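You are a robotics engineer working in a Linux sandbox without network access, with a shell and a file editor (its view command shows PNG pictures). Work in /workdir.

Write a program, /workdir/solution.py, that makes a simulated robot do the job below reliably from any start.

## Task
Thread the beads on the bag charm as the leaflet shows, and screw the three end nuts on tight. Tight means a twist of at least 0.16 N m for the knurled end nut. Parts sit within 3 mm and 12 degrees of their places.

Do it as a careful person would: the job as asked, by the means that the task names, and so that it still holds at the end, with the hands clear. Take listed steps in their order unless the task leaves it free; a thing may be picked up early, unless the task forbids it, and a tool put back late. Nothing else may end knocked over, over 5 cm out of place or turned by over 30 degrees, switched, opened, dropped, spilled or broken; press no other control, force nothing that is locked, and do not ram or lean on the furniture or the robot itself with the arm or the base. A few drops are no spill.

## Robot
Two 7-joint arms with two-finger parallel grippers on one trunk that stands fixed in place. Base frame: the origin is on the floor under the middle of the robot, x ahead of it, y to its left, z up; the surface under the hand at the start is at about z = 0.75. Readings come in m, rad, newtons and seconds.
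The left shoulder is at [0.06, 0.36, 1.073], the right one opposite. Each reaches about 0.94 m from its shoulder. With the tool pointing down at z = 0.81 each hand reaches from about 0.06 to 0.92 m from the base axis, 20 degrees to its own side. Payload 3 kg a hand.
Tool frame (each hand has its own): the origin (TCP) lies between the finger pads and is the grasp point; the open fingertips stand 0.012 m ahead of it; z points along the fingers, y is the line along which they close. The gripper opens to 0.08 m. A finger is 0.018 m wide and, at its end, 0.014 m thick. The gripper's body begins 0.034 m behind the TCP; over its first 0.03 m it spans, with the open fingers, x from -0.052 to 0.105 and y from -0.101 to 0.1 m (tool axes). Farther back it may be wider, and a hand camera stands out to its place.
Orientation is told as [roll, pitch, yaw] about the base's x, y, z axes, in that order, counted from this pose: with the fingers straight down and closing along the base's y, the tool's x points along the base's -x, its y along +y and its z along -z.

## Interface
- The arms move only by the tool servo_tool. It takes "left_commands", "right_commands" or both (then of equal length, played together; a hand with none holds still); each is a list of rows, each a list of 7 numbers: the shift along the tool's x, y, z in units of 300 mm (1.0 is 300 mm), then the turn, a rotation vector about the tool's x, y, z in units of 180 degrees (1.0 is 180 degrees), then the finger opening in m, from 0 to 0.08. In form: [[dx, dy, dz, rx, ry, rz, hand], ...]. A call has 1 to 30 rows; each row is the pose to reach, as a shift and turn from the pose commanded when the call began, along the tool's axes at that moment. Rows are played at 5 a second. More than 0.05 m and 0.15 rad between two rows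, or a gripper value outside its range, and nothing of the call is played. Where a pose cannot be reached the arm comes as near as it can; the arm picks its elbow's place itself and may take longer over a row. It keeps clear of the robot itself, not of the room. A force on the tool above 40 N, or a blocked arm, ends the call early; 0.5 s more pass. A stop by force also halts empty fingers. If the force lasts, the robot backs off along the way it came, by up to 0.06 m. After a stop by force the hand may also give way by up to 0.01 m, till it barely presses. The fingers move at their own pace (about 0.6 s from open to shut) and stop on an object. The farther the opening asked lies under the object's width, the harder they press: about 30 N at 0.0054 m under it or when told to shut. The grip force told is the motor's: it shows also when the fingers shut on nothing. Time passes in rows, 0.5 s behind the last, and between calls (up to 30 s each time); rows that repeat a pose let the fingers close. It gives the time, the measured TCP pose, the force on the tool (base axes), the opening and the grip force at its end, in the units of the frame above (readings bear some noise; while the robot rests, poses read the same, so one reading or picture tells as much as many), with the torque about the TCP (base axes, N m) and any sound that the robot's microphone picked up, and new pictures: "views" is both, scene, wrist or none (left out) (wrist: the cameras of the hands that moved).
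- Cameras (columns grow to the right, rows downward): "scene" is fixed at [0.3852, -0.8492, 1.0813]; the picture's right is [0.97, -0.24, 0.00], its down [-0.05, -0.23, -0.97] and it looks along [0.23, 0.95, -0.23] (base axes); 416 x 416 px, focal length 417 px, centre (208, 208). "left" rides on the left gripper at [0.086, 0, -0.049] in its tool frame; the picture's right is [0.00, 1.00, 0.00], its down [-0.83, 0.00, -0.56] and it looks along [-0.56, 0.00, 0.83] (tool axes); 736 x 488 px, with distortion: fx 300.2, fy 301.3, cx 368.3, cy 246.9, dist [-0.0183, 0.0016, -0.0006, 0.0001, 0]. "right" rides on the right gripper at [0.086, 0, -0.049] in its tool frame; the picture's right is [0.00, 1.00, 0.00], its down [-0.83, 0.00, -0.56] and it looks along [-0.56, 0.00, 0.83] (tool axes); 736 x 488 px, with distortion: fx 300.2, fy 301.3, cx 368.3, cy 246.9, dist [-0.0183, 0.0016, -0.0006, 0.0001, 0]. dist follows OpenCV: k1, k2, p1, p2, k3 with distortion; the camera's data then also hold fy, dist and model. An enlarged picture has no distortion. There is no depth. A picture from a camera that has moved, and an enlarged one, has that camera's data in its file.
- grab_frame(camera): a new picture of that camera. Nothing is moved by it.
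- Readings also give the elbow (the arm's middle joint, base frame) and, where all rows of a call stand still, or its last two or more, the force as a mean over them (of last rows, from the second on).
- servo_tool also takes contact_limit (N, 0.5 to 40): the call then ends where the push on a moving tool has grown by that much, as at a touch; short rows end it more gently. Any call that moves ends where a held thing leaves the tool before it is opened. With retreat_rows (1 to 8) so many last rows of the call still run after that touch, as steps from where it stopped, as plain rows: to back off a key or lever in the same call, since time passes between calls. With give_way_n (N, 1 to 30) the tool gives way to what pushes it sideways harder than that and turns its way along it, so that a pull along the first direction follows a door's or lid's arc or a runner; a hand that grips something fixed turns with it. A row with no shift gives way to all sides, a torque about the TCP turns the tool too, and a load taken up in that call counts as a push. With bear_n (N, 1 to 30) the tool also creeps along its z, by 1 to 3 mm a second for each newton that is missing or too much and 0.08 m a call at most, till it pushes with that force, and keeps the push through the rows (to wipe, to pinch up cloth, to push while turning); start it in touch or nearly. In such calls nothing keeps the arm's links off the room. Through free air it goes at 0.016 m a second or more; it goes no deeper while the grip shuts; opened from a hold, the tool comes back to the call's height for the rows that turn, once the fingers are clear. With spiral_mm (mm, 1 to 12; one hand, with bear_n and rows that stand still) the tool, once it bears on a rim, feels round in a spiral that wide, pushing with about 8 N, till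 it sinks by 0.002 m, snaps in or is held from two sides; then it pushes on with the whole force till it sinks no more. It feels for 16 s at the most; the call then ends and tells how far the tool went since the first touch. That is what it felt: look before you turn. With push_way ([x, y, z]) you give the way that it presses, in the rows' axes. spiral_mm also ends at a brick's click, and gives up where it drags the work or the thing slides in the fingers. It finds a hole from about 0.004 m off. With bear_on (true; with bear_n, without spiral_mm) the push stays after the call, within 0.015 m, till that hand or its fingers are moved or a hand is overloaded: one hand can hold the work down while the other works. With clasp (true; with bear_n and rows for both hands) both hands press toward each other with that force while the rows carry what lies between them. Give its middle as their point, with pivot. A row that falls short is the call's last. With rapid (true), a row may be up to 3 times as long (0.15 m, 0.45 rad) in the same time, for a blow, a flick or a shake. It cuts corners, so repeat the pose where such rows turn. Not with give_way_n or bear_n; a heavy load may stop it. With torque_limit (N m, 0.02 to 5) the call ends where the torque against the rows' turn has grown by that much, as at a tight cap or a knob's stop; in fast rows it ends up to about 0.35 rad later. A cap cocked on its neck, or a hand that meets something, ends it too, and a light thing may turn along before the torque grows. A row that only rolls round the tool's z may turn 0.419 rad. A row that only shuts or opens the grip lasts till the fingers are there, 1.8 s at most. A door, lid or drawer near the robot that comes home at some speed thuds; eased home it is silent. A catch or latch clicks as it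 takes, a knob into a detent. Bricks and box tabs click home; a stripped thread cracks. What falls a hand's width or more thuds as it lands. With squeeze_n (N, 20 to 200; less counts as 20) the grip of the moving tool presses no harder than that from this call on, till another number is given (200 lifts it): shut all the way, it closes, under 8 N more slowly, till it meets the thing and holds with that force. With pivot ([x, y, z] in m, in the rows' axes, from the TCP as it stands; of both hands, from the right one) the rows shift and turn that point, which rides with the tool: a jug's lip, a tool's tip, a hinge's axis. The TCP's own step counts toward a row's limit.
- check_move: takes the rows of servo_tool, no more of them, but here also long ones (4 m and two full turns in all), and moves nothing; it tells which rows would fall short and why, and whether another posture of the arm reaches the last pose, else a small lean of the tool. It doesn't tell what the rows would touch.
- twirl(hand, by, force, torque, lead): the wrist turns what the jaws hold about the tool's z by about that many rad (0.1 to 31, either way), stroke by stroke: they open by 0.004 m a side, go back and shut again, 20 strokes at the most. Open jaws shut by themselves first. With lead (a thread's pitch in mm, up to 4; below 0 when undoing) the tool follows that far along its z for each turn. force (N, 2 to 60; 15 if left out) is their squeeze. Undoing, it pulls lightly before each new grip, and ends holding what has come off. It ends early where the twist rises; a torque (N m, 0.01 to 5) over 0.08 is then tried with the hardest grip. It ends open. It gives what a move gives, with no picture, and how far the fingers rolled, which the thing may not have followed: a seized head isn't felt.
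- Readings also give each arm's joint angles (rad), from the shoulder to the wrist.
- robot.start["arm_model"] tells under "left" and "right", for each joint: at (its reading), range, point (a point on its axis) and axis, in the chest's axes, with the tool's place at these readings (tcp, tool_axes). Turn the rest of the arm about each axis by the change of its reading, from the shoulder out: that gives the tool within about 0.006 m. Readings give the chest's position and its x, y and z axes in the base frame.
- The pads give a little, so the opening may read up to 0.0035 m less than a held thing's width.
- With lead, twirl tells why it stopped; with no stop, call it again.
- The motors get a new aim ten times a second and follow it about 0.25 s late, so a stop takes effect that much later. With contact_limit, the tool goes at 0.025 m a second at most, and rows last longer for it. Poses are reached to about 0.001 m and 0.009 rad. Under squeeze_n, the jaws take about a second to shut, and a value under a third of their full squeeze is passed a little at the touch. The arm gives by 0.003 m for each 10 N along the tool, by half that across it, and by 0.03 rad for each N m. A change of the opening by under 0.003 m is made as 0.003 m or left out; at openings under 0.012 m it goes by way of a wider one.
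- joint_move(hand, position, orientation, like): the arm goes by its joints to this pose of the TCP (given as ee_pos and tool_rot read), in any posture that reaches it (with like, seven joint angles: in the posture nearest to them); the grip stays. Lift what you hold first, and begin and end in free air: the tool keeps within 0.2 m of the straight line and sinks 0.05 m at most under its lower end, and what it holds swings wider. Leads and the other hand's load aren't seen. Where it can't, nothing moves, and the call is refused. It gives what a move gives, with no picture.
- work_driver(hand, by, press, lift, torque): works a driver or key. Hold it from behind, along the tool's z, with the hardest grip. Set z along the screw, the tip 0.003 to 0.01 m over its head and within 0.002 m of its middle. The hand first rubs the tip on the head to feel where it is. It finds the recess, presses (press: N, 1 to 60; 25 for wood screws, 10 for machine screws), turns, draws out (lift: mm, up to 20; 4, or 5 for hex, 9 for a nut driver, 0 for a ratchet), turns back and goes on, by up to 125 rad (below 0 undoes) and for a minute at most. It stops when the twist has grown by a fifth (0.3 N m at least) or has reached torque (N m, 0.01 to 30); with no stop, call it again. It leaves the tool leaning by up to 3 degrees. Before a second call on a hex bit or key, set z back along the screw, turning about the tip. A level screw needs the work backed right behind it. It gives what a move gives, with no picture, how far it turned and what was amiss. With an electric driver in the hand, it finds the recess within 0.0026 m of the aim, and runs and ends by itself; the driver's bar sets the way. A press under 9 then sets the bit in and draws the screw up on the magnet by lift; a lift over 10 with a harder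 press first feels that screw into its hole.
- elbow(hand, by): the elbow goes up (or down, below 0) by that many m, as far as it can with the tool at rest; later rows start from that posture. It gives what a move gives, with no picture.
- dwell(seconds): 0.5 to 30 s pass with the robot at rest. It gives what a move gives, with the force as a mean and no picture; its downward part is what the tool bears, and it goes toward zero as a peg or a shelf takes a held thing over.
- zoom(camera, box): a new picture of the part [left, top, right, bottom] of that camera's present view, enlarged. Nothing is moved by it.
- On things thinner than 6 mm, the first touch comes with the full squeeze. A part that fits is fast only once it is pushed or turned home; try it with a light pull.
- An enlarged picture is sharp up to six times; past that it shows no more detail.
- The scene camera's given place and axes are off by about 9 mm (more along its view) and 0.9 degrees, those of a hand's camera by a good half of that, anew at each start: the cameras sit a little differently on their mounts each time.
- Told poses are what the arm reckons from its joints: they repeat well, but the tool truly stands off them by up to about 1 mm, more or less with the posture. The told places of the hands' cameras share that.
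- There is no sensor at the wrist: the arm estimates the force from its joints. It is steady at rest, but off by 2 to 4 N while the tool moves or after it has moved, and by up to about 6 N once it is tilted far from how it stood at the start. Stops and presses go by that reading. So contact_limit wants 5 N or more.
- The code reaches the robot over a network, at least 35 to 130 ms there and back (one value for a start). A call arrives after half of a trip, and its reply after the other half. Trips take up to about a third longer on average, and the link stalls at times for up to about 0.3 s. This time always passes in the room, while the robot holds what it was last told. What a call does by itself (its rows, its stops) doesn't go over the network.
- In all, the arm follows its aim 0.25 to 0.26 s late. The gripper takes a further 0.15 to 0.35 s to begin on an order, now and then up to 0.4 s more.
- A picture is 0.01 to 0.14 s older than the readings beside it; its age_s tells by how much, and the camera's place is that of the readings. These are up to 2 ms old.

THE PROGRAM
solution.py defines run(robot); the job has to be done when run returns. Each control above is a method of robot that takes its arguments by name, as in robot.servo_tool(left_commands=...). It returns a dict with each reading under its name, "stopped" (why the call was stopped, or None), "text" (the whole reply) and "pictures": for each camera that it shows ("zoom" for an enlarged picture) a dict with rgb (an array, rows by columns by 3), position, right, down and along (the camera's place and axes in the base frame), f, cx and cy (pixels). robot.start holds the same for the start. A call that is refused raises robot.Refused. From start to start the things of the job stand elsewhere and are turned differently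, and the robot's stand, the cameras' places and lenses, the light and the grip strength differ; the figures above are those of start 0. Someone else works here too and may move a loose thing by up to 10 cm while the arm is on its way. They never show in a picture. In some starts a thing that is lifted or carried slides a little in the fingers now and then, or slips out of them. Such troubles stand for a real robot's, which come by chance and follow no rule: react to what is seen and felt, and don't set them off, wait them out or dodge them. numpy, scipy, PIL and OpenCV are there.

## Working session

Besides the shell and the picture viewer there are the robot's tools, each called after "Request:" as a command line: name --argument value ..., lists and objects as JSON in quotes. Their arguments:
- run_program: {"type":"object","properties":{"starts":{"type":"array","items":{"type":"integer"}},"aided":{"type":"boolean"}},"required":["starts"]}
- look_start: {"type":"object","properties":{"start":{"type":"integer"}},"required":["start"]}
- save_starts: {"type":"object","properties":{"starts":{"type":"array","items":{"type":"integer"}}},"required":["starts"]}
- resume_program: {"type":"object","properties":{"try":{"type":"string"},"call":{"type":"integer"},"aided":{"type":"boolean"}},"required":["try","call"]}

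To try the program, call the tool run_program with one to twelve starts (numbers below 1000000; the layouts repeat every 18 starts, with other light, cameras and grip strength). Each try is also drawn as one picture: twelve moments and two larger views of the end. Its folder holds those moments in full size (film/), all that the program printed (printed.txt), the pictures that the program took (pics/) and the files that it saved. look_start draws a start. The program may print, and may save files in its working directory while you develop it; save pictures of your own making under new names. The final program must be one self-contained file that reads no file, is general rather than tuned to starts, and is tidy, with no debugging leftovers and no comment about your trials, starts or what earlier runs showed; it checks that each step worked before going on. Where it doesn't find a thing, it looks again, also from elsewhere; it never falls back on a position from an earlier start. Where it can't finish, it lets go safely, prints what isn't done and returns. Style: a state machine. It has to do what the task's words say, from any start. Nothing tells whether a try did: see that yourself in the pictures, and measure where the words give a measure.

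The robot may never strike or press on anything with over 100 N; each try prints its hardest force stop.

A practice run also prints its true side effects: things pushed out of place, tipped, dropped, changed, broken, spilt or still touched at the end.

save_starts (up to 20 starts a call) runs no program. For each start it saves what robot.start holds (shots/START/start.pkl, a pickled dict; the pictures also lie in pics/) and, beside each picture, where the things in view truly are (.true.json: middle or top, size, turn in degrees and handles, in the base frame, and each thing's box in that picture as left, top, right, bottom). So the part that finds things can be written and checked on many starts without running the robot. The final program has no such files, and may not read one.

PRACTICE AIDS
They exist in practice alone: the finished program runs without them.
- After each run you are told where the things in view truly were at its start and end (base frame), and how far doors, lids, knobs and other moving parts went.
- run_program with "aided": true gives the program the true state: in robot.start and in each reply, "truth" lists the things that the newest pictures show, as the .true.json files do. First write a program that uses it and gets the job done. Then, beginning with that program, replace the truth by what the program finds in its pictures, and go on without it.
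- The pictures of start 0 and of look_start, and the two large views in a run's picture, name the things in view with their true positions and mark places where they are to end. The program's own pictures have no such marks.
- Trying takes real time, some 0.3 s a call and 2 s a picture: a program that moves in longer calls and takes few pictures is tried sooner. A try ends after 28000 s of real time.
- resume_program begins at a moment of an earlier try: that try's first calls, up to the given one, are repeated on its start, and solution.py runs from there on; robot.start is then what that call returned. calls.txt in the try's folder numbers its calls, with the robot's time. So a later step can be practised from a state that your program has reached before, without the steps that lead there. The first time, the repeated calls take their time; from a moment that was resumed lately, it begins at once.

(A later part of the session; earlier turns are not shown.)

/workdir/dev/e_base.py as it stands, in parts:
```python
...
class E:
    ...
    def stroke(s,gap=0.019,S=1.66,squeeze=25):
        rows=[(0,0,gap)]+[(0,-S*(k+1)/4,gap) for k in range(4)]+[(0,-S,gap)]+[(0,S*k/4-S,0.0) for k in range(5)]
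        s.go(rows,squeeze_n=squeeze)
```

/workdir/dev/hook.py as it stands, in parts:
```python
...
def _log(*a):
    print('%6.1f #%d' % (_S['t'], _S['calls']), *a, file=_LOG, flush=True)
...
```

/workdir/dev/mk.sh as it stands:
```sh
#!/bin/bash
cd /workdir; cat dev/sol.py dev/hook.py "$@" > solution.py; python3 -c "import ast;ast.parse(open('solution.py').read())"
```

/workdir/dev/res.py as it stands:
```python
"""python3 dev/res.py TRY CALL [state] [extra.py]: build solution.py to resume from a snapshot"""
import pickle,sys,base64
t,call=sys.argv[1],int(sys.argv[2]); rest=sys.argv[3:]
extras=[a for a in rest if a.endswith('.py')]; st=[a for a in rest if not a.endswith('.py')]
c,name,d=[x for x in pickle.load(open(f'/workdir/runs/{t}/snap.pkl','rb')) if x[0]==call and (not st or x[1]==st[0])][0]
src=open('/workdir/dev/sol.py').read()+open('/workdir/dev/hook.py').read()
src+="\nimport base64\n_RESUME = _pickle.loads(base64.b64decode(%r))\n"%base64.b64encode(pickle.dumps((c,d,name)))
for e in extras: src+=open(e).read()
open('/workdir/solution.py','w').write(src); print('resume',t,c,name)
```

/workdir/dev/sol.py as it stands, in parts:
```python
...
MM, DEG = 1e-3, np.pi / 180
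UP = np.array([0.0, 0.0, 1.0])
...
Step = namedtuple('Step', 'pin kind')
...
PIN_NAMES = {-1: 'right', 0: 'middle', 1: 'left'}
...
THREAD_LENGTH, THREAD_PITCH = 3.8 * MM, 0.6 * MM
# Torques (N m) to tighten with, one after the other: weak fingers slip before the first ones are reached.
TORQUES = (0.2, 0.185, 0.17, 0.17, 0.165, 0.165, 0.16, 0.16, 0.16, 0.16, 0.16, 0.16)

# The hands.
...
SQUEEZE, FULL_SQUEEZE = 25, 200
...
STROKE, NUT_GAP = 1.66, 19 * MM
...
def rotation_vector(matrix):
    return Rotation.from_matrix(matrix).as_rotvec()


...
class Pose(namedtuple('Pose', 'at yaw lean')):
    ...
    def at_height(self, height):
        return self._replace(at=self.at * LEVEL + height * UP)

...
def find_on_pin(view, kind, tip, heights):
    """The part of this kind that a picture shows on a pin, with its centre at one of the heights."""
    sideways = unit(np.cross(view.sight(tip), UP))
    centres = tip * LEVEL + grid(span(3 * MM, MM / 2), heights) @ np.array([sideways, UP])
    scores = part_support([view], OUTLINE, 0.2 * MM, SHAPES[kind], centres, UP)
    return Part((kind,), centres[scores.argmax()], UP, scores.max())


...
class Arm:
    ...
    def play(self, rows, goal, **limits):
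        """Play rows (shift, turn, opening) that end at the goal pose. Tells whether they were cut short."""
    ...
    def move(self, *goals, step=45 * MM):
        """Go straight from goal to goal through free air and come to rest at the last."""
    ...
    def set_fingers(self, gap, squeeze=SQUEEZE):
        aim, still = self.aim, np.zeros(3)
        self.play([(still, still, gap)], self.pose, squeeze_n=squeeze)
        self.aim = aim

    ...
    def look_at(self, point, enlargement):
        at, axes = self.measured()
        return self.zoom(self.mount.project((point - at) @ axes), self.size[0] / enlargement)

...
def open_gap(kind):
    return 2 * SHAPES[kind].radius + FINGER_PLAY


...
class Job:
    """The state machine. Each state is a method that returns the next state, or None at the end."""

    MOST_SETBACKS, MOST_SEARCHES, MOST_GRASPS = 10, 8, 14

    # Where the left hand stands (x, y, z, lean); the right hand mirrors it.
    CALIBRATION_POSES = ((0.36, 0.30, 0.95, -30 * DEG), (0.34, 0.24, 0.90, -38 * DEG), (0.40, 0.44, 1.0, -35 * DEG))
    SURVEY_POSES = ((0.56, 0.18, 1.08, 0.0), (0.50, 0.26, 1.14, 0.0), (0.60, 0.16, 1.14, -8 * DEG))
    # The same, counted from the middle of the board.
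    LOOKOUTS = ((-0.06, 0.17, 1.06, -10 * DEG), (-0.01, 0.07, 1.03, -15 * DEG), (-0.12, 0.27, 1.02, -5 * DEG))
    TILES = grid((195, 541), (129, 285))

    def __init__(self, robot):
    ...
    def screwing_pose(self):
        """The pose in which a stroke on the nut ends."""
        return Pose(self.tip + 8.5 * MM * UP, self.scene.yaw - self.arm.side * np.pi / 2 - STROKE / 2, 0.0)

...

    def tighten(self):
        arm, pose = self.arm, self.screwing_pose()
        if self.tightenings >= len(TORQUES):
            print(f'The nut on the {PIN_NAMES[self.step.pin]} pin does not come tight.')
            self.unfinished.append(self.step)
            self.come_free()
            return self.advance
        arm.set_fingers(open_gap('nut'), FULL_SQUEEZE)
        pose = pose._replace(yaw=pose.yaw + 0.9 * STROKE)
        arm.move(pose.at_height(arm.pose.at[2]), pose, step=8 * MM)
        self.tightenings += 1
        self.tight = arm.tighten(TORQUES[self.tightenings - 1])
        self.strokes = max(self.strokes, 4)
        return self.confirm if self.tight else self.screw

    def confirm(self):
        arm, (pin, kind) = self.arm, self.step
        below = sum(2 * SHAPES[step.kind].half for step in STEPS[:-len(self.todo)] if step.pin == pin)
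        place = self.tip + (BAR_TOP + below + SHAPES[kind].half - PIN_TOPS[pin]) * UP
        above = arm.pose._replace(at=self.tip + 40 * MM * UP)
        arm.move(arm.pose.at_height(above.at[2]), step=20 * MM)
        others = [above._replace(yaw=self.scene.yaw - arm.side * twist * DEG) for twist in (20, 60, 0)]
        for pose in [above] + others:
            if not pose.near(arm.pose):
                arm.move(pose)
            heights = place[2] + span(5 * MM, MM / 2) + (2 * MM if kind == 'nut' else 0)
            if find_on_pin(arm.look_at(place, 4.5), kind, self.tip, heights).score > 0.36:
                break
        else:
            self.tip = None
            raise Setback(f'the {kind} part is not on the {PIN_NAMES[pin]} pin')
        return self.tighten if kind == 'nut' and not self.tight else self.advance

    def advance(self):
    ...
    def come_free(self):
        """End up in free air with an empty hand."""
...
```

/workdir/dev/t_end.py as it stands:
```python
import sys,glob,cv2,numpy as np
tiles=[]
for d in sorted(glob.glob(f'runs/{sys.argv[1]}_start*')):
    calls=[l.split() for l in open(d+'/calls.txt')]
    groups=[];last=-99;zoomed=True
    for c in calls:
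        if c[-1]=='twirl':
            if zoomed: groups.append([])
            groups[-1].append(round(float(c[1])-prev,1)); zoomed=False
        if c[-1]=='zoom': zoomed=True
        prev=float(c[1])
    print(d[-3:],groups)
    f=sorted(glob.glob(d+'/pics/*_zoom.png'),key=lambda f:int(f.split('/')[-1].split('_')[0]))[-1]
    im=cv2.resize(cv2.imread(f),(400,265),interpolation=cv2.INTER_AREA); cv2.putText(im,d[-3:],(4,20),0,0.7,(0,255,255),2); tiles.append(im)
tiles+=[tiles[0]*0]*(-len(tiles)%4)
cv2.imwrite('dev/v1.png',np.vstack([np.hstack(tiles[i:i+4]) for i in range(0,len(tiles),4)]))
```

Request:
resume_program --try "030_start115" --call 99 --aided true

```text
start 115: the program ran to its end; ended at 455 s after 142 calls; force stops 0; side effects: none; picture: runs/031_start115/film.png
truly, at the start (base frame, m): barrel bead middle [0.741, 0.251, 0.767], turned 121.0 degrees; barrel bead middle [0.854, 0.002, 0.768], turned 94.0 degrees; barrel bead middle [0.606, 0.331, 0.757], turned -89.0 degrees; barrel bead middle [0.761, -0.112, 0.768], turned 133.0 degrees; barrel bead middle [0.751, 0.347, 0.767], turned -24.0 degrees; barrel bead middle [0.837, -0.037, 0.769], turned 80.0 degrees; barrel bead middle [0.703, 0.448, 0.757], turned 171.0 degrees; barrel bead middle [0.864, -0.085, 0.767], turned -81.0 degrees; barrel bead middle [0.889, 0.358, 0.756], turned -91.0 degrees; barrel bead middle [0.622, -0.053, 0.769], turned 81.0 degrees; knurled end nut middle [0.656, 0.271, 0.769], turned 38.0 degrees; knurled end nut middle [0.645, 0.145, 0.769], turned 123.0 degrees; knurled end nut middle [0.663, 0.078, 0.769], turned -136.0 degrees; charm bar middle [0.76, 0.15, 0.817], turned -90.0 degrees; charm work board middle [0.75, 0.15, 0.779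], turned -90.0 degrees
truly, at the end (base frame, m): barrel bead middle [0.741, 0.251, 0.767], turned 121.0 degrees; barrel bead middle [0.854, 0.002, 0.768], turned 94.0 degrees; barrel bead middle [0.606, 0.331, 0.757], turned -89.0 degrees; barrel bead middle [0.761, -0.112, 0.768], turned 133.0 degrees; barrel bead middle [0.837, -0.037, 0.769], turned 80.0 degrees; barrel bead middle [0.864, -0.085, 0.767], turned -81.0 degrees; barrel bead middle [0.889, 0.358, 0.756], turned -91.0 degrees; barrel bead middle [0.622, -0.053, 0.769], turned 81.0 degrees; knurled end nut middle [0.656, 0.271, 0.769], turned 38.0 degrees; knurled end nut middle [0.76, 0.15, 0.869], turned 119.0 degrees; knurled end nut middle [0.663, 0.078, 0.769], turned -136.0 degrees; charm bar middle [0.76, 0.15, 0.817], turned -90.0 degrees; charm work board middle [0.75, 0.15, 0.779], turned -90.0 degrees; bag charm leaflet middle [1.016, 0.06, 0.883], turned -92.0 degrees; pink t-shirt middle [0.725, -0.388, 0.776], its own corners (two of the hem, then the upper outer ends) [[0.67, -0.411, 0.756], [0.696, -0.364, 0.752], [0.734, -0.421, 0.751], [0.724, -0.242, 0.757]], the middle of its top edge [0.765, -0.349, 0.752], 20% lying open
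stopped in row 12 (left hand): the torque grew by the amount asked; the commanded pose is now the measured one []
step 0.10 lim 0.17 rolled 0.31 T [-0.16, 0.65, 0.03] grip 20.9 [0] nut z 0.869 tcp 0.8795 gap 0.0133 t 279 stopped in row 5 (left hand): the torque grew by the amount asked; the commanded pose is now the measured one []
step 0.10 lim 0.18 rolled 0.31 T [0.12, 0.08, 0.15] grip 21.2 [0] nut z 0.869 tcp 0.8791 gap 0.0133 t 284 stopped in row 5 (left hand): the torque grew by the amount asked; the commanded pose is now the measured one []
step 0.10 lim 0.20 rolled 1.19 T [0.01, 0.1, 0.07] grip 20.9 [0] nut z 0.869 tcp 0.8791 gap 0.0136 t 291  []
step 0.10 lim 0.16 rolled 0.28 T [-0.1, 0.16, 0.06] grip 21.0 [0] nut z 0.869 tcp 0.8791 gap 0.0133 t 297 stopped in row 5 (left hand): the torque grew by the amount asked; the commanded pose is now the measured one []
step 0.10 lim 0.17 rolled 0.27 T [-0.14, 0.2, 0.19] grip 20.8 [0] nut z 0.869 tcp 0.8791 gap 0.0133 t 302 stopped in row 5 (left hand): the torque grew by the amount asked; the commanded pose is now the measured one []
step 0.10 lim 0.18 rolled 0.27 T [-0.17, 0.24, 0.01] grip 20.6 [0] nut z 0.869 tcp 0.8790 gap 0.0133 t 306 stopped in row 5 (left hand): the torque grew by the amount asked; the commanded pose is now the measured one []
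twirl force 15 tq 0.16 [0] nut z 0.869 tcp 0.8791 gap 0.0232 t 323 the twist at the wrist rose to the torque asked for ['fingers rolled: 0.942']
twirl force 15 tq 0.17 [0] nut z 0.869 tcp 0.8787 gap 0.0236 t 333  ['fingers rolled: 1.204']
twirl force 15 tq 0.18 [0] nut z 0.869 tcp 0.8797 gap 0.0236 t 343  ['fingers rolled: 1.204']
twirl force 15 tq 0.20 [0] nut z 0.869 tcp 0.8794 gap 0.0236 t 353  ['fingers rolled: 1.204']
twirl force 25 tq 0.16 [0] nut z 0.869 tcp 0.8802 gap 0.0229 t 372  ['fingers rolled: 1.204']
twirl force 25 tq 0.17 [0] nut z 0.869 tcp 0.8800 gap 0.0236 t 382  ['fingers rolled: 1.204']
twirl force 25 tq 0.18 [0] nut z 0.869 tcp 0.8804 gap 0.0236 t 392  ['fingers rolled: 1.204']
twirl force 25 tq 0.20 [0] nut z 0.869 tcp 0.8801 gap 0.0236 t 402  ['fingers rolled: 1.204']
twirl force 60 tq 0.16 [0] nut z 0.869 tcp 0.8800 gap 0.0239 t 422  ['fingers rolled: 1.204']
twirl force 60 tq 0.17 [0] nut z 0.869 tcp 0.8800 gap 0.0236 t 433  ['fingers rolled: 1.204']
twirl force 60 tq 0.18 [0] nut z 0.869 tcp 0.8805 gap 0.0236 t 443  ['fingers rolled: 1.204']
twirl force 60 tq 0.20 [0] nut z 0.869 tcp 0.8802 gap 0.0236 t 453  ['fingers rolled: 1.204']
```

```bash
cd /workdir && head -22 runs/031_start115/exp.txt | cut -c1-135
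```

```text
start left [0] nut z 0.869 tcp 0.8782 gap 0.0139 t 172  []
other hand 16.5
step 0.04 lim 0.10 rolled 0.26 T [-0.16, 0.03, 0.01] grip 20.9 [0] nut z 0.869 tcp 0.8782 gap 0.0136 t 181 stopped in row 8 (left hand)
step 0.04 lim 0.14 rolled 0.32 T [-0.24, 0.16, 0.1] grip 20.9 [0] nut z 0.869 tcp 0.8781 gap 0.0136 t 187 stopped in row 9 (left hand):
step 0.04 lim 0.16 rolled 0.64 T [0.02, 0.31, 0.07] grip 21.2 [-1] nut z 0.869 tcp 0.8778 gap 0.0143 t 196 stopped in row 17 (left hand
step 0.04 lim 0.17 rolled 1.19 T [-0.12, 0.15, 0.11] grip 21.0 [1] nut z 0.869 tcp 0.8776 gap 0.0139 t 207  []
step 0.04 lim 0.18 rolled 1.19 T [-0.16, 0.17, 0.17] grip 20.8 [0] nut z 0.869 tcp 0.8782 gap 0.0139 t 219  []
step 0.04 lim 0.20 rolled 1.19 T [-0.14, 0.17, 0.25] grip 21.4 [0] nut z 0.869 tcp 0.8780 gap 0.0139 t 232  []
step 0.04 lim 0.16 rolled 0.29 T [-0.17, 0.14, 0.07] grip 20.8 [0] nut z 0.869 tcp 0.8777 gap 0.0136 t 238 stopped in row 9 (left hand)
step 0.04 lim 0.17 rolled 1.08 T [0.19, 0.02, 0.11] grip 21.6 [0] nut z 0.869 tcp 0.8782 gap 0.0136 t 249 stopped in row 29 (left hand)
step 0.04 lim 0.18 rolled 0.33 T [-0.14, 0.24, 0.1] grip 21.2 [0] nut z 0.869 tcp 0.8783 gap 0.0136 t 256 stopped in row 9 (left hand):
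step 0.10 lim 0.10 rolled 0.28 T [-0.21, 0.09, -0.03] grip 21.5 [0] nut z 0.869 tcp 0.8791 gap 0.0133 t 261 stopped in row 4 (left hand
step 0.10 lim 0.14 rolled 0.40 T [-0.01, 0.31, 0.07] grip 21.2 [0] nut z 0.869 tcp 0.8792 gap 0.0136 t 267 stopped in row 5 (left hand)
step 0.10 lim 0.16 rolled 1.18 T [0.08, 0.18, 0.05] grip 20.7 [0] nut z 0.869 tcp 0.8792 gap 0.0136 t 274 stopped in row 12 (left hand)
step 0.10 lim 0.17 rolled 0.31 T [-0.16, 0.65, 0.03] grip 20.9 [0] nut z 0.869 tcp 0.8795 gap 0.0133 t 279 stopped in row 5 (left hand)
step 0.10 lim 0.18 rolled 0.31 T [0.12, 0.08, 0.15] grip 21.2 [0] nut z 0.869 tcp 0.8791 gap 0.0133 t 284 stopped in row 5 (left hand):
step 0.10 lim 0.20 rolled 1.19 T [0.01, 0.1, 0.07] grip 20.9 [0] nut z 0.869 tcp 0.8791 gap 0.0136 t 291  []
step 0.10 lim 0.16 rolled 0.28 T [-0.1, 0.16, 0.06] grip 21.0 [0] nut z 0.869 tcp 0.8791 gap 0.0133 t 297 stopped in row 5 (left hand):
step 0.10 lim 0.17 rolled 0.27 T [-0.14, 0.2, 0.19] grip 20.8 [0] nut z 0.869 tcp 0.8791 gap 0.0133 t 302 stopped in row 5 (left hand):
step 0.10 lim 0.18 rolled 0.27 T [-0.17, 0.24, 0.01] grip 20.6 [0] nut z 0.869 tcp 0.8790 gap 0.0133 t 306 stopped in row 5 (left hand)
twirl force 15 tq 0.16 [0] nut z 0.869 tcp 0.8791 gap 0.0232 t 323 the twist at the wrist rose to the torque asked for ['fingers rolled
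twirl force 15 tq 0.17 [0] nut z 0.869 tcp 0.8787 gap 0.0236 t 333  ['fingers rolled: 1.204']
```

```bash
cd /workdir && grep -n "SCREW" runs/030_start*/log.txt; cat > dev/x_cap.py <<'EOF'

def _prepare(job):
    global STEPS
    STEPS = [Step(0, 'nut'), Step(1, 'nut')]
    job.todo = list(STEPS)
    def screw(s):
        arm = s.arm; st = dict(prev=None, total=0)
        def adv():
            ts = [t for t in arm.robot.grab_frame(camera=arm.name)['truth'] if 'nut' in t['name']]
            t = min(ts, key=lambda t: np.linalg.norm(s.tip - t['centre']))
            d = 0 if st['prev'] is None else (st['prev'] - t['yaw'] + 60) % 360 - 60
            st['prev'] = t['yaw']; st['total'] += d
            return d
        adv()
        for k in range(40):
            arm.stroke(s.screwing_pose(), NUT_GAP)
            if adv() < 10: break
        _log('EXP seated', st['total'])
        z3 = np.zeros(3)
        def roll(lim, shift=(0, 0, 0), step=0.1, lean=0.0, free=False, by=1.2, push=(0, 0, 0)):
            pose = s.screwing_pose(); pose = pose._replace(yaw=pose.yaw + 0.9 * STROKE)
            arm.set_fingers(open_gap('nut'), FULL_SQUEEZE)
            centre = s.tip - 2 * MM * UP
            pose = pose._replace(lean=lean)
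            pose = pose._replace(at=centre + pose.axes @ (MM * (np.array(shift) - [0, 0, 10.5])))
            arm.move(pose.at_height(arm.pose.at[2]), pose, step=8 * MM)
            if not free: arm.set_fingers(0.0, FULL_SQUEEZE)
            n = int(round(by / step)); poses = []
            for k in range(1, n + 1):
                p = pose._replace(yaw=pose.yaw - step * k)
                poses.append(p._replace(at=centre + p.axes @ (MM * (np.array(shift) + np.array(push) - [0, 0, 10.5]))))
            at, axes = arm.aim
            rows = [((p.at - at) @ axes, rotation_vector(axes.T @ p.axes), arm.gap) for p in poses]
            return arm.play(rows, poses[-1], torque_limit=lim)
        def stair(tag, levels=(0.17, 0.19, 0.21, 0.23, 0.26, 0.3), **kw):
            out = []
            for lim in levels:
                r = [roll(lim, **kw) for _ in range(3)]
                out.append('%.2f:%d' % (lim, sum(r)))
                if not any(r): break
            adv(); _log('EXP', tag, kw, ' '.join(out), 'total', st['total'])
        for step in (0.04, 0.1, 0.2):
            stair('free', levels=(0.02, 0.03, 0.04, 0.06, 0.08), free=True, step=step)
        stair('base')
        stair('speed', step=0.05); stair('speed', step=0.2); stair('speed', step=0.4)
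        stair('deep', shift=(0, 0, 3.5)); stair('deep', shift=(0, 0, 7)); stair('shallow', shift=(0, 0, -2))
        stair('xoff', shift=(4, 0, 0), step=0.1); stair('xoff', shift=(-4, 0, 0), step=0.1)
        stair('base')
        s.come_free()
        return s.finish
    Job.screw = screw
EOF
python3 dev/res.py 030_start115 50 screw dev/x_cap.py
```

```text
Traceback (most recent call last):
  File "/workdir/dev/res.py", line 5, in <module>
    c,name,d=[x for x in pickle.load(open(f'/workdir/runs/{t}/snap.pkl','rb')) if x[0]==call and (not st or x[1]==st[0])][0]
             ~~~~~~~~~~~~~~~~~~~~~~~~~~~~~~~~~~~~~~~~~~~~~~~~~~~~~~~~~~~~~~~~~~~~~~~~~~~~~~~~~~~~~~~~~~~~~~~~~~~~~~~~~~~~^^^
IndexError: list index out of range
```

```bash
cd /workdir && grep -n "SEAT" runs/030_start*/log.txt; c=$(grep SEAT runs/030_start115/log.txt | head -1 | sed 's/.*#\([0-9]*\).*/\1/'); python3 dev/res.py 030_start115 $c seat dev/x_cap.py
```

```text
runs/030_start115/log.txt:21:  65.2 #47 SEAT   
runs/030_start115/log.txt:93: 374.9 #161 SEAT   
runs/030_start39/log.txt:22:  62.6 #48 SEAT   
runs/030_start39/log.txt:93: 368.6 #161 SEAT   
runs/030_start48/log.txt:22:  74.8 #50 SEAT   
runs/030_start48/log.txt:93: 404.9 #164 SEAT   
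resume 030_start115 47 seat
```

Request:
resume_program --try "030_start115" --call 47 --aided true

```text
start 115: the program ran to its end; ended at 1495 s after 673 calls; force stops 0; side effects: none; picture: runs/032_start115/film.png
truly, at the start (base frame, m): barrel bead middle [0.741, 0.251, 0.767], turned 121.0 degrees; barrel bead middle [0.854, 0.002, 0.768], turned 94.0 degrees; barrel bead middle [0.606, 0.331, 0.757], turned -89.0 degrees; barrel bead middle [0.761, -0.112, 0.768], turned 133.0 degrees; barrel bead middle [0.751, 0.347, 0.767], turned -24.0 degrees; barrel bead middle [0.837, -0.037, 0.769], turned 80.0 degrees; barrel bead middle [0.703, 0.448, 0.757], turned 171.0 degrees; barrel bead middle [0.864, -0.085, 0.767], turned -81.0 degrees; barrel bead middle [0.889, 0.358, 0.756], turned -91.0 degrees; barrel bead middle [0.622, -0.053, 0.769], turned 81.0 degrees; knurled end nut middle [0.656, 0.271, 0.769], turned 38.0 degrees; knurled end nut middle [0.645, 0.145, 0.769], turned 123.0 degrees; knurled end nut middle [0.663, 0.078, 0.769], turned -136.0 degrees; charm bar middle [0.76, 0.15, 0.817], turned -90.0 degrees; charm work board middle [0.75, 0.15, 0.779], turned -90.0 degrees
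truly, at the end (base frame, m): barrel bead middle [0.741, 0.251, 0.767], turned 121.0 degrees; barrel bead middle [0.854, 0.002, 0.768], turned 94.0 degrees; barrel bead middle [0.606, 0.331, 0.757], turned -89.0 degrees; barrel bead middle [0.761, -0.112, 0.768], turned 133.0 degrees; barrel bead middle [0.837, -0.037, 0.769], turned 80.0 degrees; barrel bead middle [0.864, -0.085, 0.767], turned -81.0 degrees; barrel bead middle [0.889, 0.358, 0.756], turned -91.0 degrees; barrel bead middle [0.622, -0.053, 0.769], turned 81.0 degrees; knurled end nut middle [0.656, 0.271, 0.769], turned 38.0 degrees; knurled end nut middle [0.76, 0.15, 0.869], turned 118.0 degrees; knurled end nut middle [0.663, 0.078, 0.769], turned -136.0 degrees; pink t-shirt middle [0.725, -0.388, 0.776], its own corners (two of the hem, then the upper outer ends) [[0.67, -0.411, 0.756], [0.696, -0.364, 0.752], [0.734, -0.421, 0.751], [0.724, -0.242, 0.757]], the middle of its top edge [0.765, -0.349, 0.752], 20% lying open
Not done: nut on the middle pin, nut on the left pin
```

```bash
cd /workdir && grep -E "EXP|Trace|Error|SETBACK" runs/032_start115/log.txt | cut -c1-200
```

```text
 170.8 #99 EXP seated 2062.0
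 263.4 #145 EXP free {'free': True, 'step': 0.04} 0.02:3 0.03:3 0.04:3 0.06:3 0.08:2 total 2062.0
 342.6 #191 EXP free {'free': True, 'step': 0.1} 0.02:1 0.03:3 0.04:3 0.06:3 0.08:1 total 2062.0
 418.9 #237 EXP free {'free': True, 'step': 0.2} 0.02:2 0.03:3 0.04:2 0.06:3 0.08:3 total 2062.0
 549.5 #298 EXP base {} 0.17:1 0.19:3 0.21:2 0.23:1 0.26:0 total 2062.0
 760.0 #371 EXP speed {'step': 0.05} 0.17:1 0.19:1 0.21:1 0.23:1 0.26:1 0.30:0 total 2063.0
 805.8 #396 EXP speed {'step': 0.2} 0.17:2 0.19:0 total 2062.0
 827.7 #409 EXP speed {'step': 0.4} 0.17:0 total 2063.0
 882.9 #434 EXP deep {'shift': (0, 0, 3.5)} 0.17:2 0.19:0 total 2063.0
1017.1 #495 EXP deep {'shift': (0, 0, 7)} 0.17:1 0.19:2 0.21:1 0.23:1 0.26:0 total 2063.0
1095.8 #532 EXP shallow {'shift': (0, 0, -2)} 0.17:1 0.19:3 0.21:0 total 2063.0
1172.0 #569 EXP xoff {'shift': (4, 0, 0), 'step': 0.1} 0.17:2 0.19:1 0.21:0 total 2063.0
1328.7 #642 EXP xoff {'shift': (-4, 0, 0), 'step': 0.1} 0.17:1 0.19:3 0.21:2 0.23:1 0.26:1 0.30:0 total 2063.0
1485.2 #715 EXP base {} 0.17:2 0.19:2 0.21:1 0.23:1 0.26:3 0.30:0 total 2063.0
```

```bash
cd /workdir && for s in 48 44 43; do echo "== $s"; awk '/SEAT/{p=1} /CHOOSE|FINISH/{p=0} p' runs/022_start$s/log.txt | grep -vE "SCREW|TIGHTEN" | cut -c1-175; done | head -120
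```

```text
== 48
 477.9 #314 SEAT   
 482.6 #316    reply servo_tool [0.6615, -0.0351, 0.8667] [-0.3, 1.7, 0.4] gap 0.0136 stopped in row 9 (left hand): the force on the tool changed by as much as was asked; the 
 482.6 #316    lower left 4.1 miss [-0.6, -0.0, -0.0] F [-0.3, 1.7, 0.4] gap 0.0136
 497.8 #320    grip 21.3 gap 0.0134
 597.1 #343    reply twirl [0.6606, -0.0342, 0.862] [0.1, 1.1, -0.2] gap 0.0222 fingers rolled: 0.035 / strokes: 2 / stopped: the twist at the wrist rose to the torque asked f
 597.1 #343    torque 0.2 True
 597.1 #343 CONFIRM (-1, 'nut')  
 598.7 #345    on pin nut [661.2, -34.0, 854.5] axis [0.0, 0.0, 1.0] score 0.71 dz -1.5 TRUE nut tilt 0 err [1.2, -0.0, 0.5]
 812.9 #418 SEAT   
 817.8 #420    reply servo_tool [0.6604, 0.0011, 0.8824] [0.5, -0.1, 0.8] gap 0.0139 stopped in row 9 (right hand): the force on the tool changed by as much as was asked; the 
 817.8 #420    lower left 4.2 miss [0.3, -0.1, -0.0] F [0.5, -0.1, 0.8] gap 0.0139
 832.9 #424    grip 21.7 gap 0.0142
 932.1 #447    reply twirl [0.6598, 0.0015, 0.8769] [1.2, -0.1, -0.3] gap 0.0222 fingers rolled: 0.035 / strokes: 2 / stopped: the twist at the wrist rose to the torque asked 
 932.1 #447    torque 0.2 True
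 932.1 #447 CONFIRM (0, 'nut')  
 933.8 #449    on pin nut [660.2, 1.1, 869.0] axis [0.0, 0.0, 1.0] score 0.84 dz -2.0 TRUE nut tilt 0 err [0.2, 0.1, -0.0]
== 44
 627.5 #428 SEAT   
 631.7 #430    reply servo_tool [0.71, -0.0335, 0.8675] [0.6, 0.5, 0.2] gap 0.0133 stopped in row 9 (right hand): the force on the tool changed by as much as was asked; the co
 631.7 #430    lower left 4.9 miss [0.2, -0.7, 0.0] F [0.6, 0.5, 0.2] gap 0.0133
 647.4 #434    grip 22.2 gap 0.0133
 744.0 #457    reply twirl [0.7097, -0.034, 0.862] [0.5, 1.5, 0.7] gap 0.0229 fingers rolled: 0.035 / strokes: 2 / stopped: the twist at the wrist rose to the torque asked for
 744.0 #457    torque 0.2 True
 744.0 #457 CONFIRM (-1, 'nut')  
 745.6 #459    on pin nut [709.5, -34.0, 854.0] axis [0.0, 0.0, 1.0] score 0.85 dz -1.5 TRUE nut tilt 0 err [-0.5, 0.0, -0.0]
== 43
 788.5 #515 SEAT   
 792.7 #517    lower left 3.5 miss [-0.5, 0.5, 0.0] F [-1.3, -0.3, 3.2] gap 0.0138
 806.9 #521    grip 23.2 gap 0.0135
 899.6 #544    reply twirl [0.7584, 0.1155, 0.8611] [-0.7, 1.6, -1.5] gap 0.024 fingers rolled: 1.204 / strokes: 2
 899.6 #544    torque 0.2 False
 935.9 #551    reply twirl [0.7591, 0.1156, 0.8603] [-2.1, 0.8, 0.1] gap 0.0228 fingers rolled: 1.204 / strokes: 2
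 935.9 #551    torque 0.185 False
 972.5 #558    reply twirl [0.7592, 0.1149, 0.8603] [-0.7, 0.7, -1.5] gap 0.0228 fingers rolled: 1.204 / strokes: 2
 972.5 #558    torque 0.17 False
1009.6 #565    reply twirl [0.759, 0.1158, 0.8605] [-0.6, -0.1, -0.9] gap 0.0231 fingers rolled: 1.204 / strokes: 2
1009.6 #565    torque 0.17 False
1042.4 #572    reply twirl [0.7582, 0.1155, 0.8606] [0.2, 0.1, 0.4] gap 0.0234 fingers rolled: 0.035 / strokes: 2 / stopped: the twist at the wrist rose to the torque asked fo
1042.4 #572    torque 0.165 True
1042.4 #572 CONFIRM (-1, 'nut')  
1044.0 #574    on pin nut [758.3, 115.8, 853.0] axis [0.0, 0.0, 1.0] score 0.80 dz -1.5 TRUE nut tilt 0 err [-1.7, 0.8, -1.0]
1299.8 #680 SEAT   
1304.0 #682    reply servo_tool [0.7592, 0.1518, 0.8806] [0.3, 1.3, -1.0] gap 0.0135 stopped in row 9 (left hand): the force on the tool changed by as much as was asked; the c
1304.0 #682    lower left 4.9 miss [0.3, 1.0, -0.0] F [0.3, 1.3, -1.0] gap 0.0135
1319.3 #686    grip 23.0 gap 0.0135
1419.4 #709    reply twirl [0.7581, 0.1512, 0.8763] [-1.3, 1.4, -1.1] gap 0.0228 fingers rolled: 1.204 / strokes: 2
1419.4 #709    torque 0.2 False
1455.8 #716    reply twirl [0.7586, 0.1499, 0.8756] [-1.0, -1.4, -1.5] gap 0.0222 fingers rolled: 1.204 / strokes: 3
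1455.8 #716    torque 0.185 False
1488.2 #723    reply twirl [0.7583, 0.1508, 0.8752] [-0.6, -0.3, -1.6] gap 0.0225 fingers rolled: 0.035 / strokes: 2 / stopped: the twist at the wrist rose to the torque asked
1488.2 #723    torque 0.17 True
1488.2 #723 CONFIRM (0, 'nut')  
1489.8 #725    on pin nut [758.8, 150.7, 867.3] axis [0.0, 0.0, 1.0] score 0.69 dz -2.0 TRUE nut tilt 0 err [-1.2, 0.7, -1.7]
```

```bash
cd /workdir && for s in 48 44; do echo "== $s"; grep -nE "SEAT|torque 0|   grip |CONFIRM.*nut|SETBACK|FINISH|GIVE" runs/022_start$s/log.txt | cut -c1-150; done; for n in 025 026; do python3 dev/t_end.py $n; done
```

```text
== 48
153: 372.7 #242    SETBACK practice drop
160: 384.3 #252    SETBACK the white part is not on the middle pin
200: 477.9 #314 SEAT   
204: 497.8 #320    grip 21.3 gap 0.0134
207: 597.1 #343    torque 0.2 True
208: 597.1 #343 CONFIRM (-1, 'nut')  
219: 622.7 #359    SETBACK practice drop
221: 625.6 #361 CONFIRM (1, 'nut')  
225: 638.0 #366    torque 0.2 False
229: 666.1 #373    torque 0.185 False
233: 695.5 #380    torque 0.17 False
237: 723.4 #387    torque 0.17 False
241: 752.3 #394    torque 0.165 False
245: 786.3 #401    torque 0.165 True
246: 786.3 #401 CONFIRM (1, 'nut')  
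258: 812.9 #418 SEAT   
262: 832.9 #424    grip 21.7 gap 0.0142
265: 932.1 #447    torque 0.2 True
266: 932.1 #447 CONFIRM (0, 'nut')  
268: 933.8 #449 FINISH   
== 44
195: 433.6 #295    SETBACK practice drop
208: 475.0 #324    SETBACK practice drop
210: 477.7 #326 CONFIRM (-1, 'nut')  
215: 489.9 #335    SETBACK the nut part is not on the right pin
248: 587.5 #395    SETBACK practice drop
265: 627.5 #428 SEAT   
269: 647.4 #434    grip 22.2 gap 0.0133
272: 744.0 #457    torque 0.2 True
273: 744.0 #457 CONFIRM (-1, 'nut')  
285: 765.6 #471    SETBACK practice drop
324: 884.2 #554    SETBACK practice drop
326: 886.9 #556 CONFIRM (1, 'nut')  
330: 899.4 #561    torque 0.2 False
334: 927.1 #568    torque 0.185 False
338: 954.7 #575    torque 0.17 False
342: 982.2 #582    torque 0.17 False
346:1010.1 #589    torque 0.165 False
350:1043.9 #596    torque 0.165 True
351:1043.9 #596 CONFIRM (1, 'nut')  
425:1277.2 #767 GIVE_UP   
426:1281.4 #769 FINISH   
100 [[12.6], [12.4], [12.5]]
101 [[12.3], [12.4], [12.4]]
102 [[16.6, 12.6], [8.4, 16.2], [16.1]]
103 [[7.8, 8.4, 16.0, 15.9, 15.6, 16.2], [7.8, 7.8, 16.2], [7.8, 15.4, 15.4, 15.4, 14.2]]
104 [[16.4], [16.6], [16.3]]
105 [[16.6], [16.6, 16.1, 14.9], [16.5, 16.2]]
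106 [[12.9], [12.5], [14.2]]
107 [[16.4, 16.4], [8.3, 16.5, 12.1], [16.5]]
108 [[12.8], [13.0], [12.8]]
109 [[7.8, 12.7], [8.4, 12.5], [16.3]]
110 [[12.2], [13.0], [12.7]]
111 [[16.3], [16.8], [16.5]]
807 [[17.4, 12.6], [8.4, 16.5, 15.1], [17.2, 16.3]]
112 [[8.4, 8.4, 16.8, 12.4], [16.5], [16.3, 13.1]]
113 []
114 [[8.4, 16.6, 15.9, 12.5], [16.6, 16.7, 13.0], [8.1, 8.4, 8.4, 7.8, 16.5, 12.5]]
115 [[8.4, 8.4, 8.0, 7.9, 7.8, 16.5, 12.6], [8.4, 8.5, 16.3], [8.4, 8.4, 8.4, 8.4, 8.3, 8.4, 7.8, 7.9, 16.5, 16.7, 16.8, 16.5]]
116 [[12.4], [12.6], [13.6]]
117 [[14.7], [16.2, 12.4], [15.2]]
608 [[12.5], [12.7], [12.9]]
409 [[12.6], [14.6], [12.8]]
404 [[16.5], [14.7], [13.3]]
205 [[12.7], [12.8], [12.5]]
006 [[12.8], [13.8], [12.5]]
```

```bash
cd /workdir && grep -h "on pin nut" runs/0{16,20,22,23,24,30}_start*/log.txt | awk '{for(i=1;i<=NF;i++){if($i=="score")s=$(i+1); if($i=="dz")d=$(i+1)}; if(s>0.36) print d}' | sort -n | uniq -c; grep -H "on pin nut" runs/0{16,20,22,23,24}_start*/log.txt | awk '{for(i=1;i<=NF;i++){if($i=="score")s=$(i+1); if($i=="dz")d=$(i+1)}; if(s>0.36 && (d>-1 || d<-3)) print}' | cut -c1-200
```

```text
      1 -4.5
      1 -3.0
      7 -2.5
     15 -2.0
     17 -1.5
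      6 -1.0
      1 0.0
      6 0.5
      8 1.0
      3 1.5
      5 2.0
      1 2.5
      1 3.0
runs/016_start1/log.txt: 618.8 #342    on pin nut [760.0, 14.1, 854.5] axis [0.0, 0.0, 1.0] score 0.91 dz 1.5 TRUE nut tilt 0 err [0.0, -0.9, 0.5]
runs/016_start1/log.txt: 765.6 #389    on pin nut [758.2, 85.5, 855.9] axis [0.0, 0.0, 1.0] score 0.82 dz 2.0 TRUE nut tilt 0 err [-1.8, 0.5, 1.9]
runs/016_start1/log.txt: 907.8 #434    on pin nut [758.7, 50.3, 869.7] axis [0.0, 0.0, 1.0] score 0.81 dz 1.0 TRUE nut tilt 0 err [-1.3, 0.3, 0.7]
runs/016_start10/log.txt: 759.4 #428    on pin nut [760.8, 66.2, 853.9] axis [0.0, 0.0, 1.0] score 0.79 dz 1.0 TRUE nut tilt 0 err [0.8, 0.2, -0.1]
runs/016_start10/log.txt: 907.6 #475    on pin nut [760.9, 136.6, 853.5] axis [0.0, 0.0, 1.0] score 0.90 dz 0.5 TRUE nut tilt 0 err [0.9, 0.6, -0.5]
runs/016_start13/log.txt: 410.5 #278    on pin nut [658.5, 16.1, 848.8] axis [0.0, 0.0, 1.0] score 0.38 dz -4.5 TRUE white tilt 0 err [-2.5, 0.1, 8.8]
runs/016_start13/log.txt: 675.3 #342    on pin nut [661.2, 86.9, 852.9] axis [0.0, 0.0, 1.0] score 0.86 dz 0.5 TRUE nut tilt 0 err [1.2, 0.9, -1.1]
runs/016_start13/log.txt: 890.0 #398    on pin nut [660.9, 52.1, 868.3] axis [0.0, 0.0, 1.0] score 0.81 dz 0.5 TRUE nut tilt 0 err [0.9, 1.1, -0.7]
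runs/016_start15/log.txt: 692.9 #384    on pin nut [759.8, -35.8, 855.3] axis [0.0, 0.0, 1.0] score 0.92 dz 1.5 TRUE nut tilt 0 err [-0.2, -0.8, 1.3]
runs/016_start15/log.txt: 868.5 #447    on pin nut [760.4, 36.1, 853.8] axis [0.0, 0.0, 1.0] score 0.85 dz 0.5 TRUE nut tilt 0 err [0.4, 1.1, -0.2]
runs/016_start15/log.txt:1012.1 #494    on pin nut [760.3, 1.4, 869.3] axis [0.0, 0.0, 1.0] score 0.76 dz 1.0 TRUE nut tilt 0 err [0.3, 1.4, 0.3]
runs/016_start17/log.txt: 523.7 #295    on pin nut [659.5, 64.5, 854.2] axis [0.0, 0.0, 1.0] score 0.79 dz 1.0 TRUE nut tilt 0 err [-0.5, -0.5, 0.2]
runs/016_start17/log.txt: 672.6 #341    on pin nut [660.9, 134.6, 854.7] axis [0.0, 0.0, 1.0] score 0.87 dz 0.5 TRUE nut tilt 0 err [0.9, -1.4, 0.7]
runs/016_start17/log.txt: 822.4 #387    on pin nut [660.8, 100.9, 871.1] axis [0.0, 0.0, 1.0] score 0.88 dz 1.5 TRUE nut tilt 0 err [0.8, -0.1, 2.1]
runs/016_start3/log.txt: 623.8 #334    on pin nut [661.0, -31.7, 852.9] axis [0.0, 0.0, 1.0] score 0.85 dz 0.0 TRUE nut tilt 0 err [1.0, 3.3, -1.1]
runs/016_start3/log.txt: 859.0 #391    on pin nut [660.3, 38.2, 853.6] axis [0.0, 0.0, 1.0] score 0.92 dz 1.0 TRUE nut tilt 0 err [0.3, 2.2, -0.4]
runs/016_start3/log.txt:1008.1 #438    on pin nut [659.8, -0.4, 869.9] axis [0.0, 0.0, 1.0] score 0.78 dz 1.0 TRUE nut tilt 0 err [-0.2, -0.4, 0.9]
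runs/016_start5/log.txt: 639.5 #353    on pin nut [759.3, 15.0, 855.8] axis [0.0, 0.0, 1.0] score 0.83 dz 2.0 TRUE nut tilt 0 err [-0.7, -0.0, 1.8]
runs/016_start5/log.txt: 783.0 #400    on pin nut [759.0, 84.5, 855.2] axis [0.0, 0.0, 1.0] score 0.95 dz 0.5 TRUE nut tilt 0 err [-1.0, -0.5, 1.2]
runs/016_start5/log.txt: 927.3 #446    on pin nut [759.6, 49.6, 870.3] axis [0.0, 0.0, 1.0] score 0.80 dz 1.0 TRUE nut tilt 0 err [-0.4, -0.4, 1.3]
runs/016_start7/log.txt: 693.0 #369    on pin nut [759.4, 114.5, 855.5] axis [0.0, 0.0, 1.0] score 0.65 dz 2.0 TRUE nut tilt 0 err [-0.6, -0.5, 1.5]
runs/016_start7/log.txt: 845.1 #416    on pin nut [759.7, 185.0, 856.0] axis [0.0, 0.0, 1.0] score 0.96 dz 2.0 TRUE nut tilt 0 err [-0.3, -0.0, 2.0]
runs/016_start7/log.txt: 991.5 #461    on pin nut [759.8, 150.2, 870.9] axis [0.0, 0.0, 1.0] score 0.87 dz 2.0 TRUE nut tilt 0 err [-0.2, 0.2, 1.9]
runs/016_start9/log.txt: 668.5 #365    on pin nut [761.8, 67.1, 854.2] axis [0.0, 0.0, 1.0] score 0.82 dz 1.0 TRUE nut tilt 0 err [1.8, 2.1, 0.2]
runs/022_start43/log.txt:1069.1 #592    on pin nut [758.1, 186.8, 858.2] axis [0.0, 0.0, 1.0] score 0.61 dz 2.5 TRUE nut tilt 0 err [-1.9, 1.8, 0.2]
runs/022_start44/log.txt: 888.2 #558    on pin nut [709.3, 35.5, 858.7] axis [0.0, 0.0, 1.0] score 0.70 dz 3.0 TRUE nut tilt 0 err [-0.7, -0.5, 0.7]
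```

```bash
cd /workdir && cp dev/sol.py dev/sol_026.py && python3 - <<'EOF'
s=open('dev/sol.py').read()
def rep(a,b):
    global s
    assert s.count(a)==1,a
    s=s.replace(a,b)
rep('''# Torques (N m) to tighten with, one after the other: weak fingers slip before the first ones are reached.
TORQUES = (0.2, 0.185, 0.17, 0.17, 0.165, 0.165, 0.16, 0.16, 0.16, 0.16, 0.16, 0.16)
''','''# Torques (N m): the one aimed at, one that shows the nut to be on its seat, and those for fingers that slip early.
FULL_TORQUE, SEAT_TORQUE = 0.2, 0.08
LESSER_TORQUES = (0.19, 0.18, 0.17, 0.165) + (0.16,) * 8
''')
rep('''    def tighten(self):
        arm, pose = self.arm, self.screwing_pose()
        if self.tightenings >= len(TORQUES):
            print(f'The nut on the {PIN_NAMES[self.step.pin]} pin does not come tight.')
            self.unfinished.append(self.step)
            self.come_free()
            return self.advance
        arm.set_fingers(open_gap('nut'), FULL_SQUEEZE)
        pose = pose._replace(yaw=pose.yaw + 0.9 * STROKE)
        arm.move(pose.at_height(arm.pose.at[2]), pose, step=8 * MM)
        self.tightenings += 1
        self.tight = arm.tighten(TORQUES[self.tightenings - 1])
        self.strokes = max(self.strokes, 4)
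        return self.confirm if self.tight else self.screw
''','''    def nut_resists(self, torque):
        """Take a new hold of the nut and turn it on. Tells whether the twist rose to that torque."""
        arm, pose = self.arm, self.screwing_pose()
        arm.set_fingers(open_gap('nut'), FULL_SQUEEZE)
        pose = pose._replace(yaw=pose.yaw + 0.9 * STROKE)
        arm.move(pose.at_height(arm.pose.at[2]), pose, step=8 * MM)
        return arm.tighten(torque)

    def tighten(self):
        self.tightenings += 1
        if self.tightenings <= self.MOST_TIGHTENINGS:
            self.tight = self.nut_resists(FULL_TORQUE)
            if not self.tight and not self.nut_resists(SEAT_TORQUE):
                self.strokes = max(self.strokes, 6)
                return self.screw
            self.tight = self.tight or any(self.nut_resists(torque) for torque in LESSER_TORQUES)
            if self.tight:
                return self.confirm
        print(f'The nut on the {PIN_NAMES[self.step.pin]} pin is not felt to come tight.')
        self.unfinished.append(self.step)
        self.come_free()
        return self.advance
''')
rep('''            if find_on_pin(arm.look_at(place, 4.5), kind, self.tip, heights).score > 0.36:
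                break
''','''            found = find_on_pin(arm.look_at(place, 4.5), kind, self.tip, heights)
            if found.score > 0.36:
                break
''')
rep('''        return self.tighten if kind == 'nut' and not self.tight else self.advance
''','''        home = found.centre[2] - place[2] < 0.7 * THREAD_LENGTH
        return self.tighten if kind == 'nut' and not (self.tight and home) else self.advance
''')
rep('''    MOST_SETBACKS, MOST_SEARCHES, MOST_GRASPS = 10, 8, 14
''','''    MOST_SETBACKS, MOST_SEARCHES, MOST_GRASPS, MOST_TIGHTENINGS = 10, 8, 14, 8
''')
open('dev/sol.py','w').write(s)
EOF
dev/mk.sh
```

```text
(no output)
```

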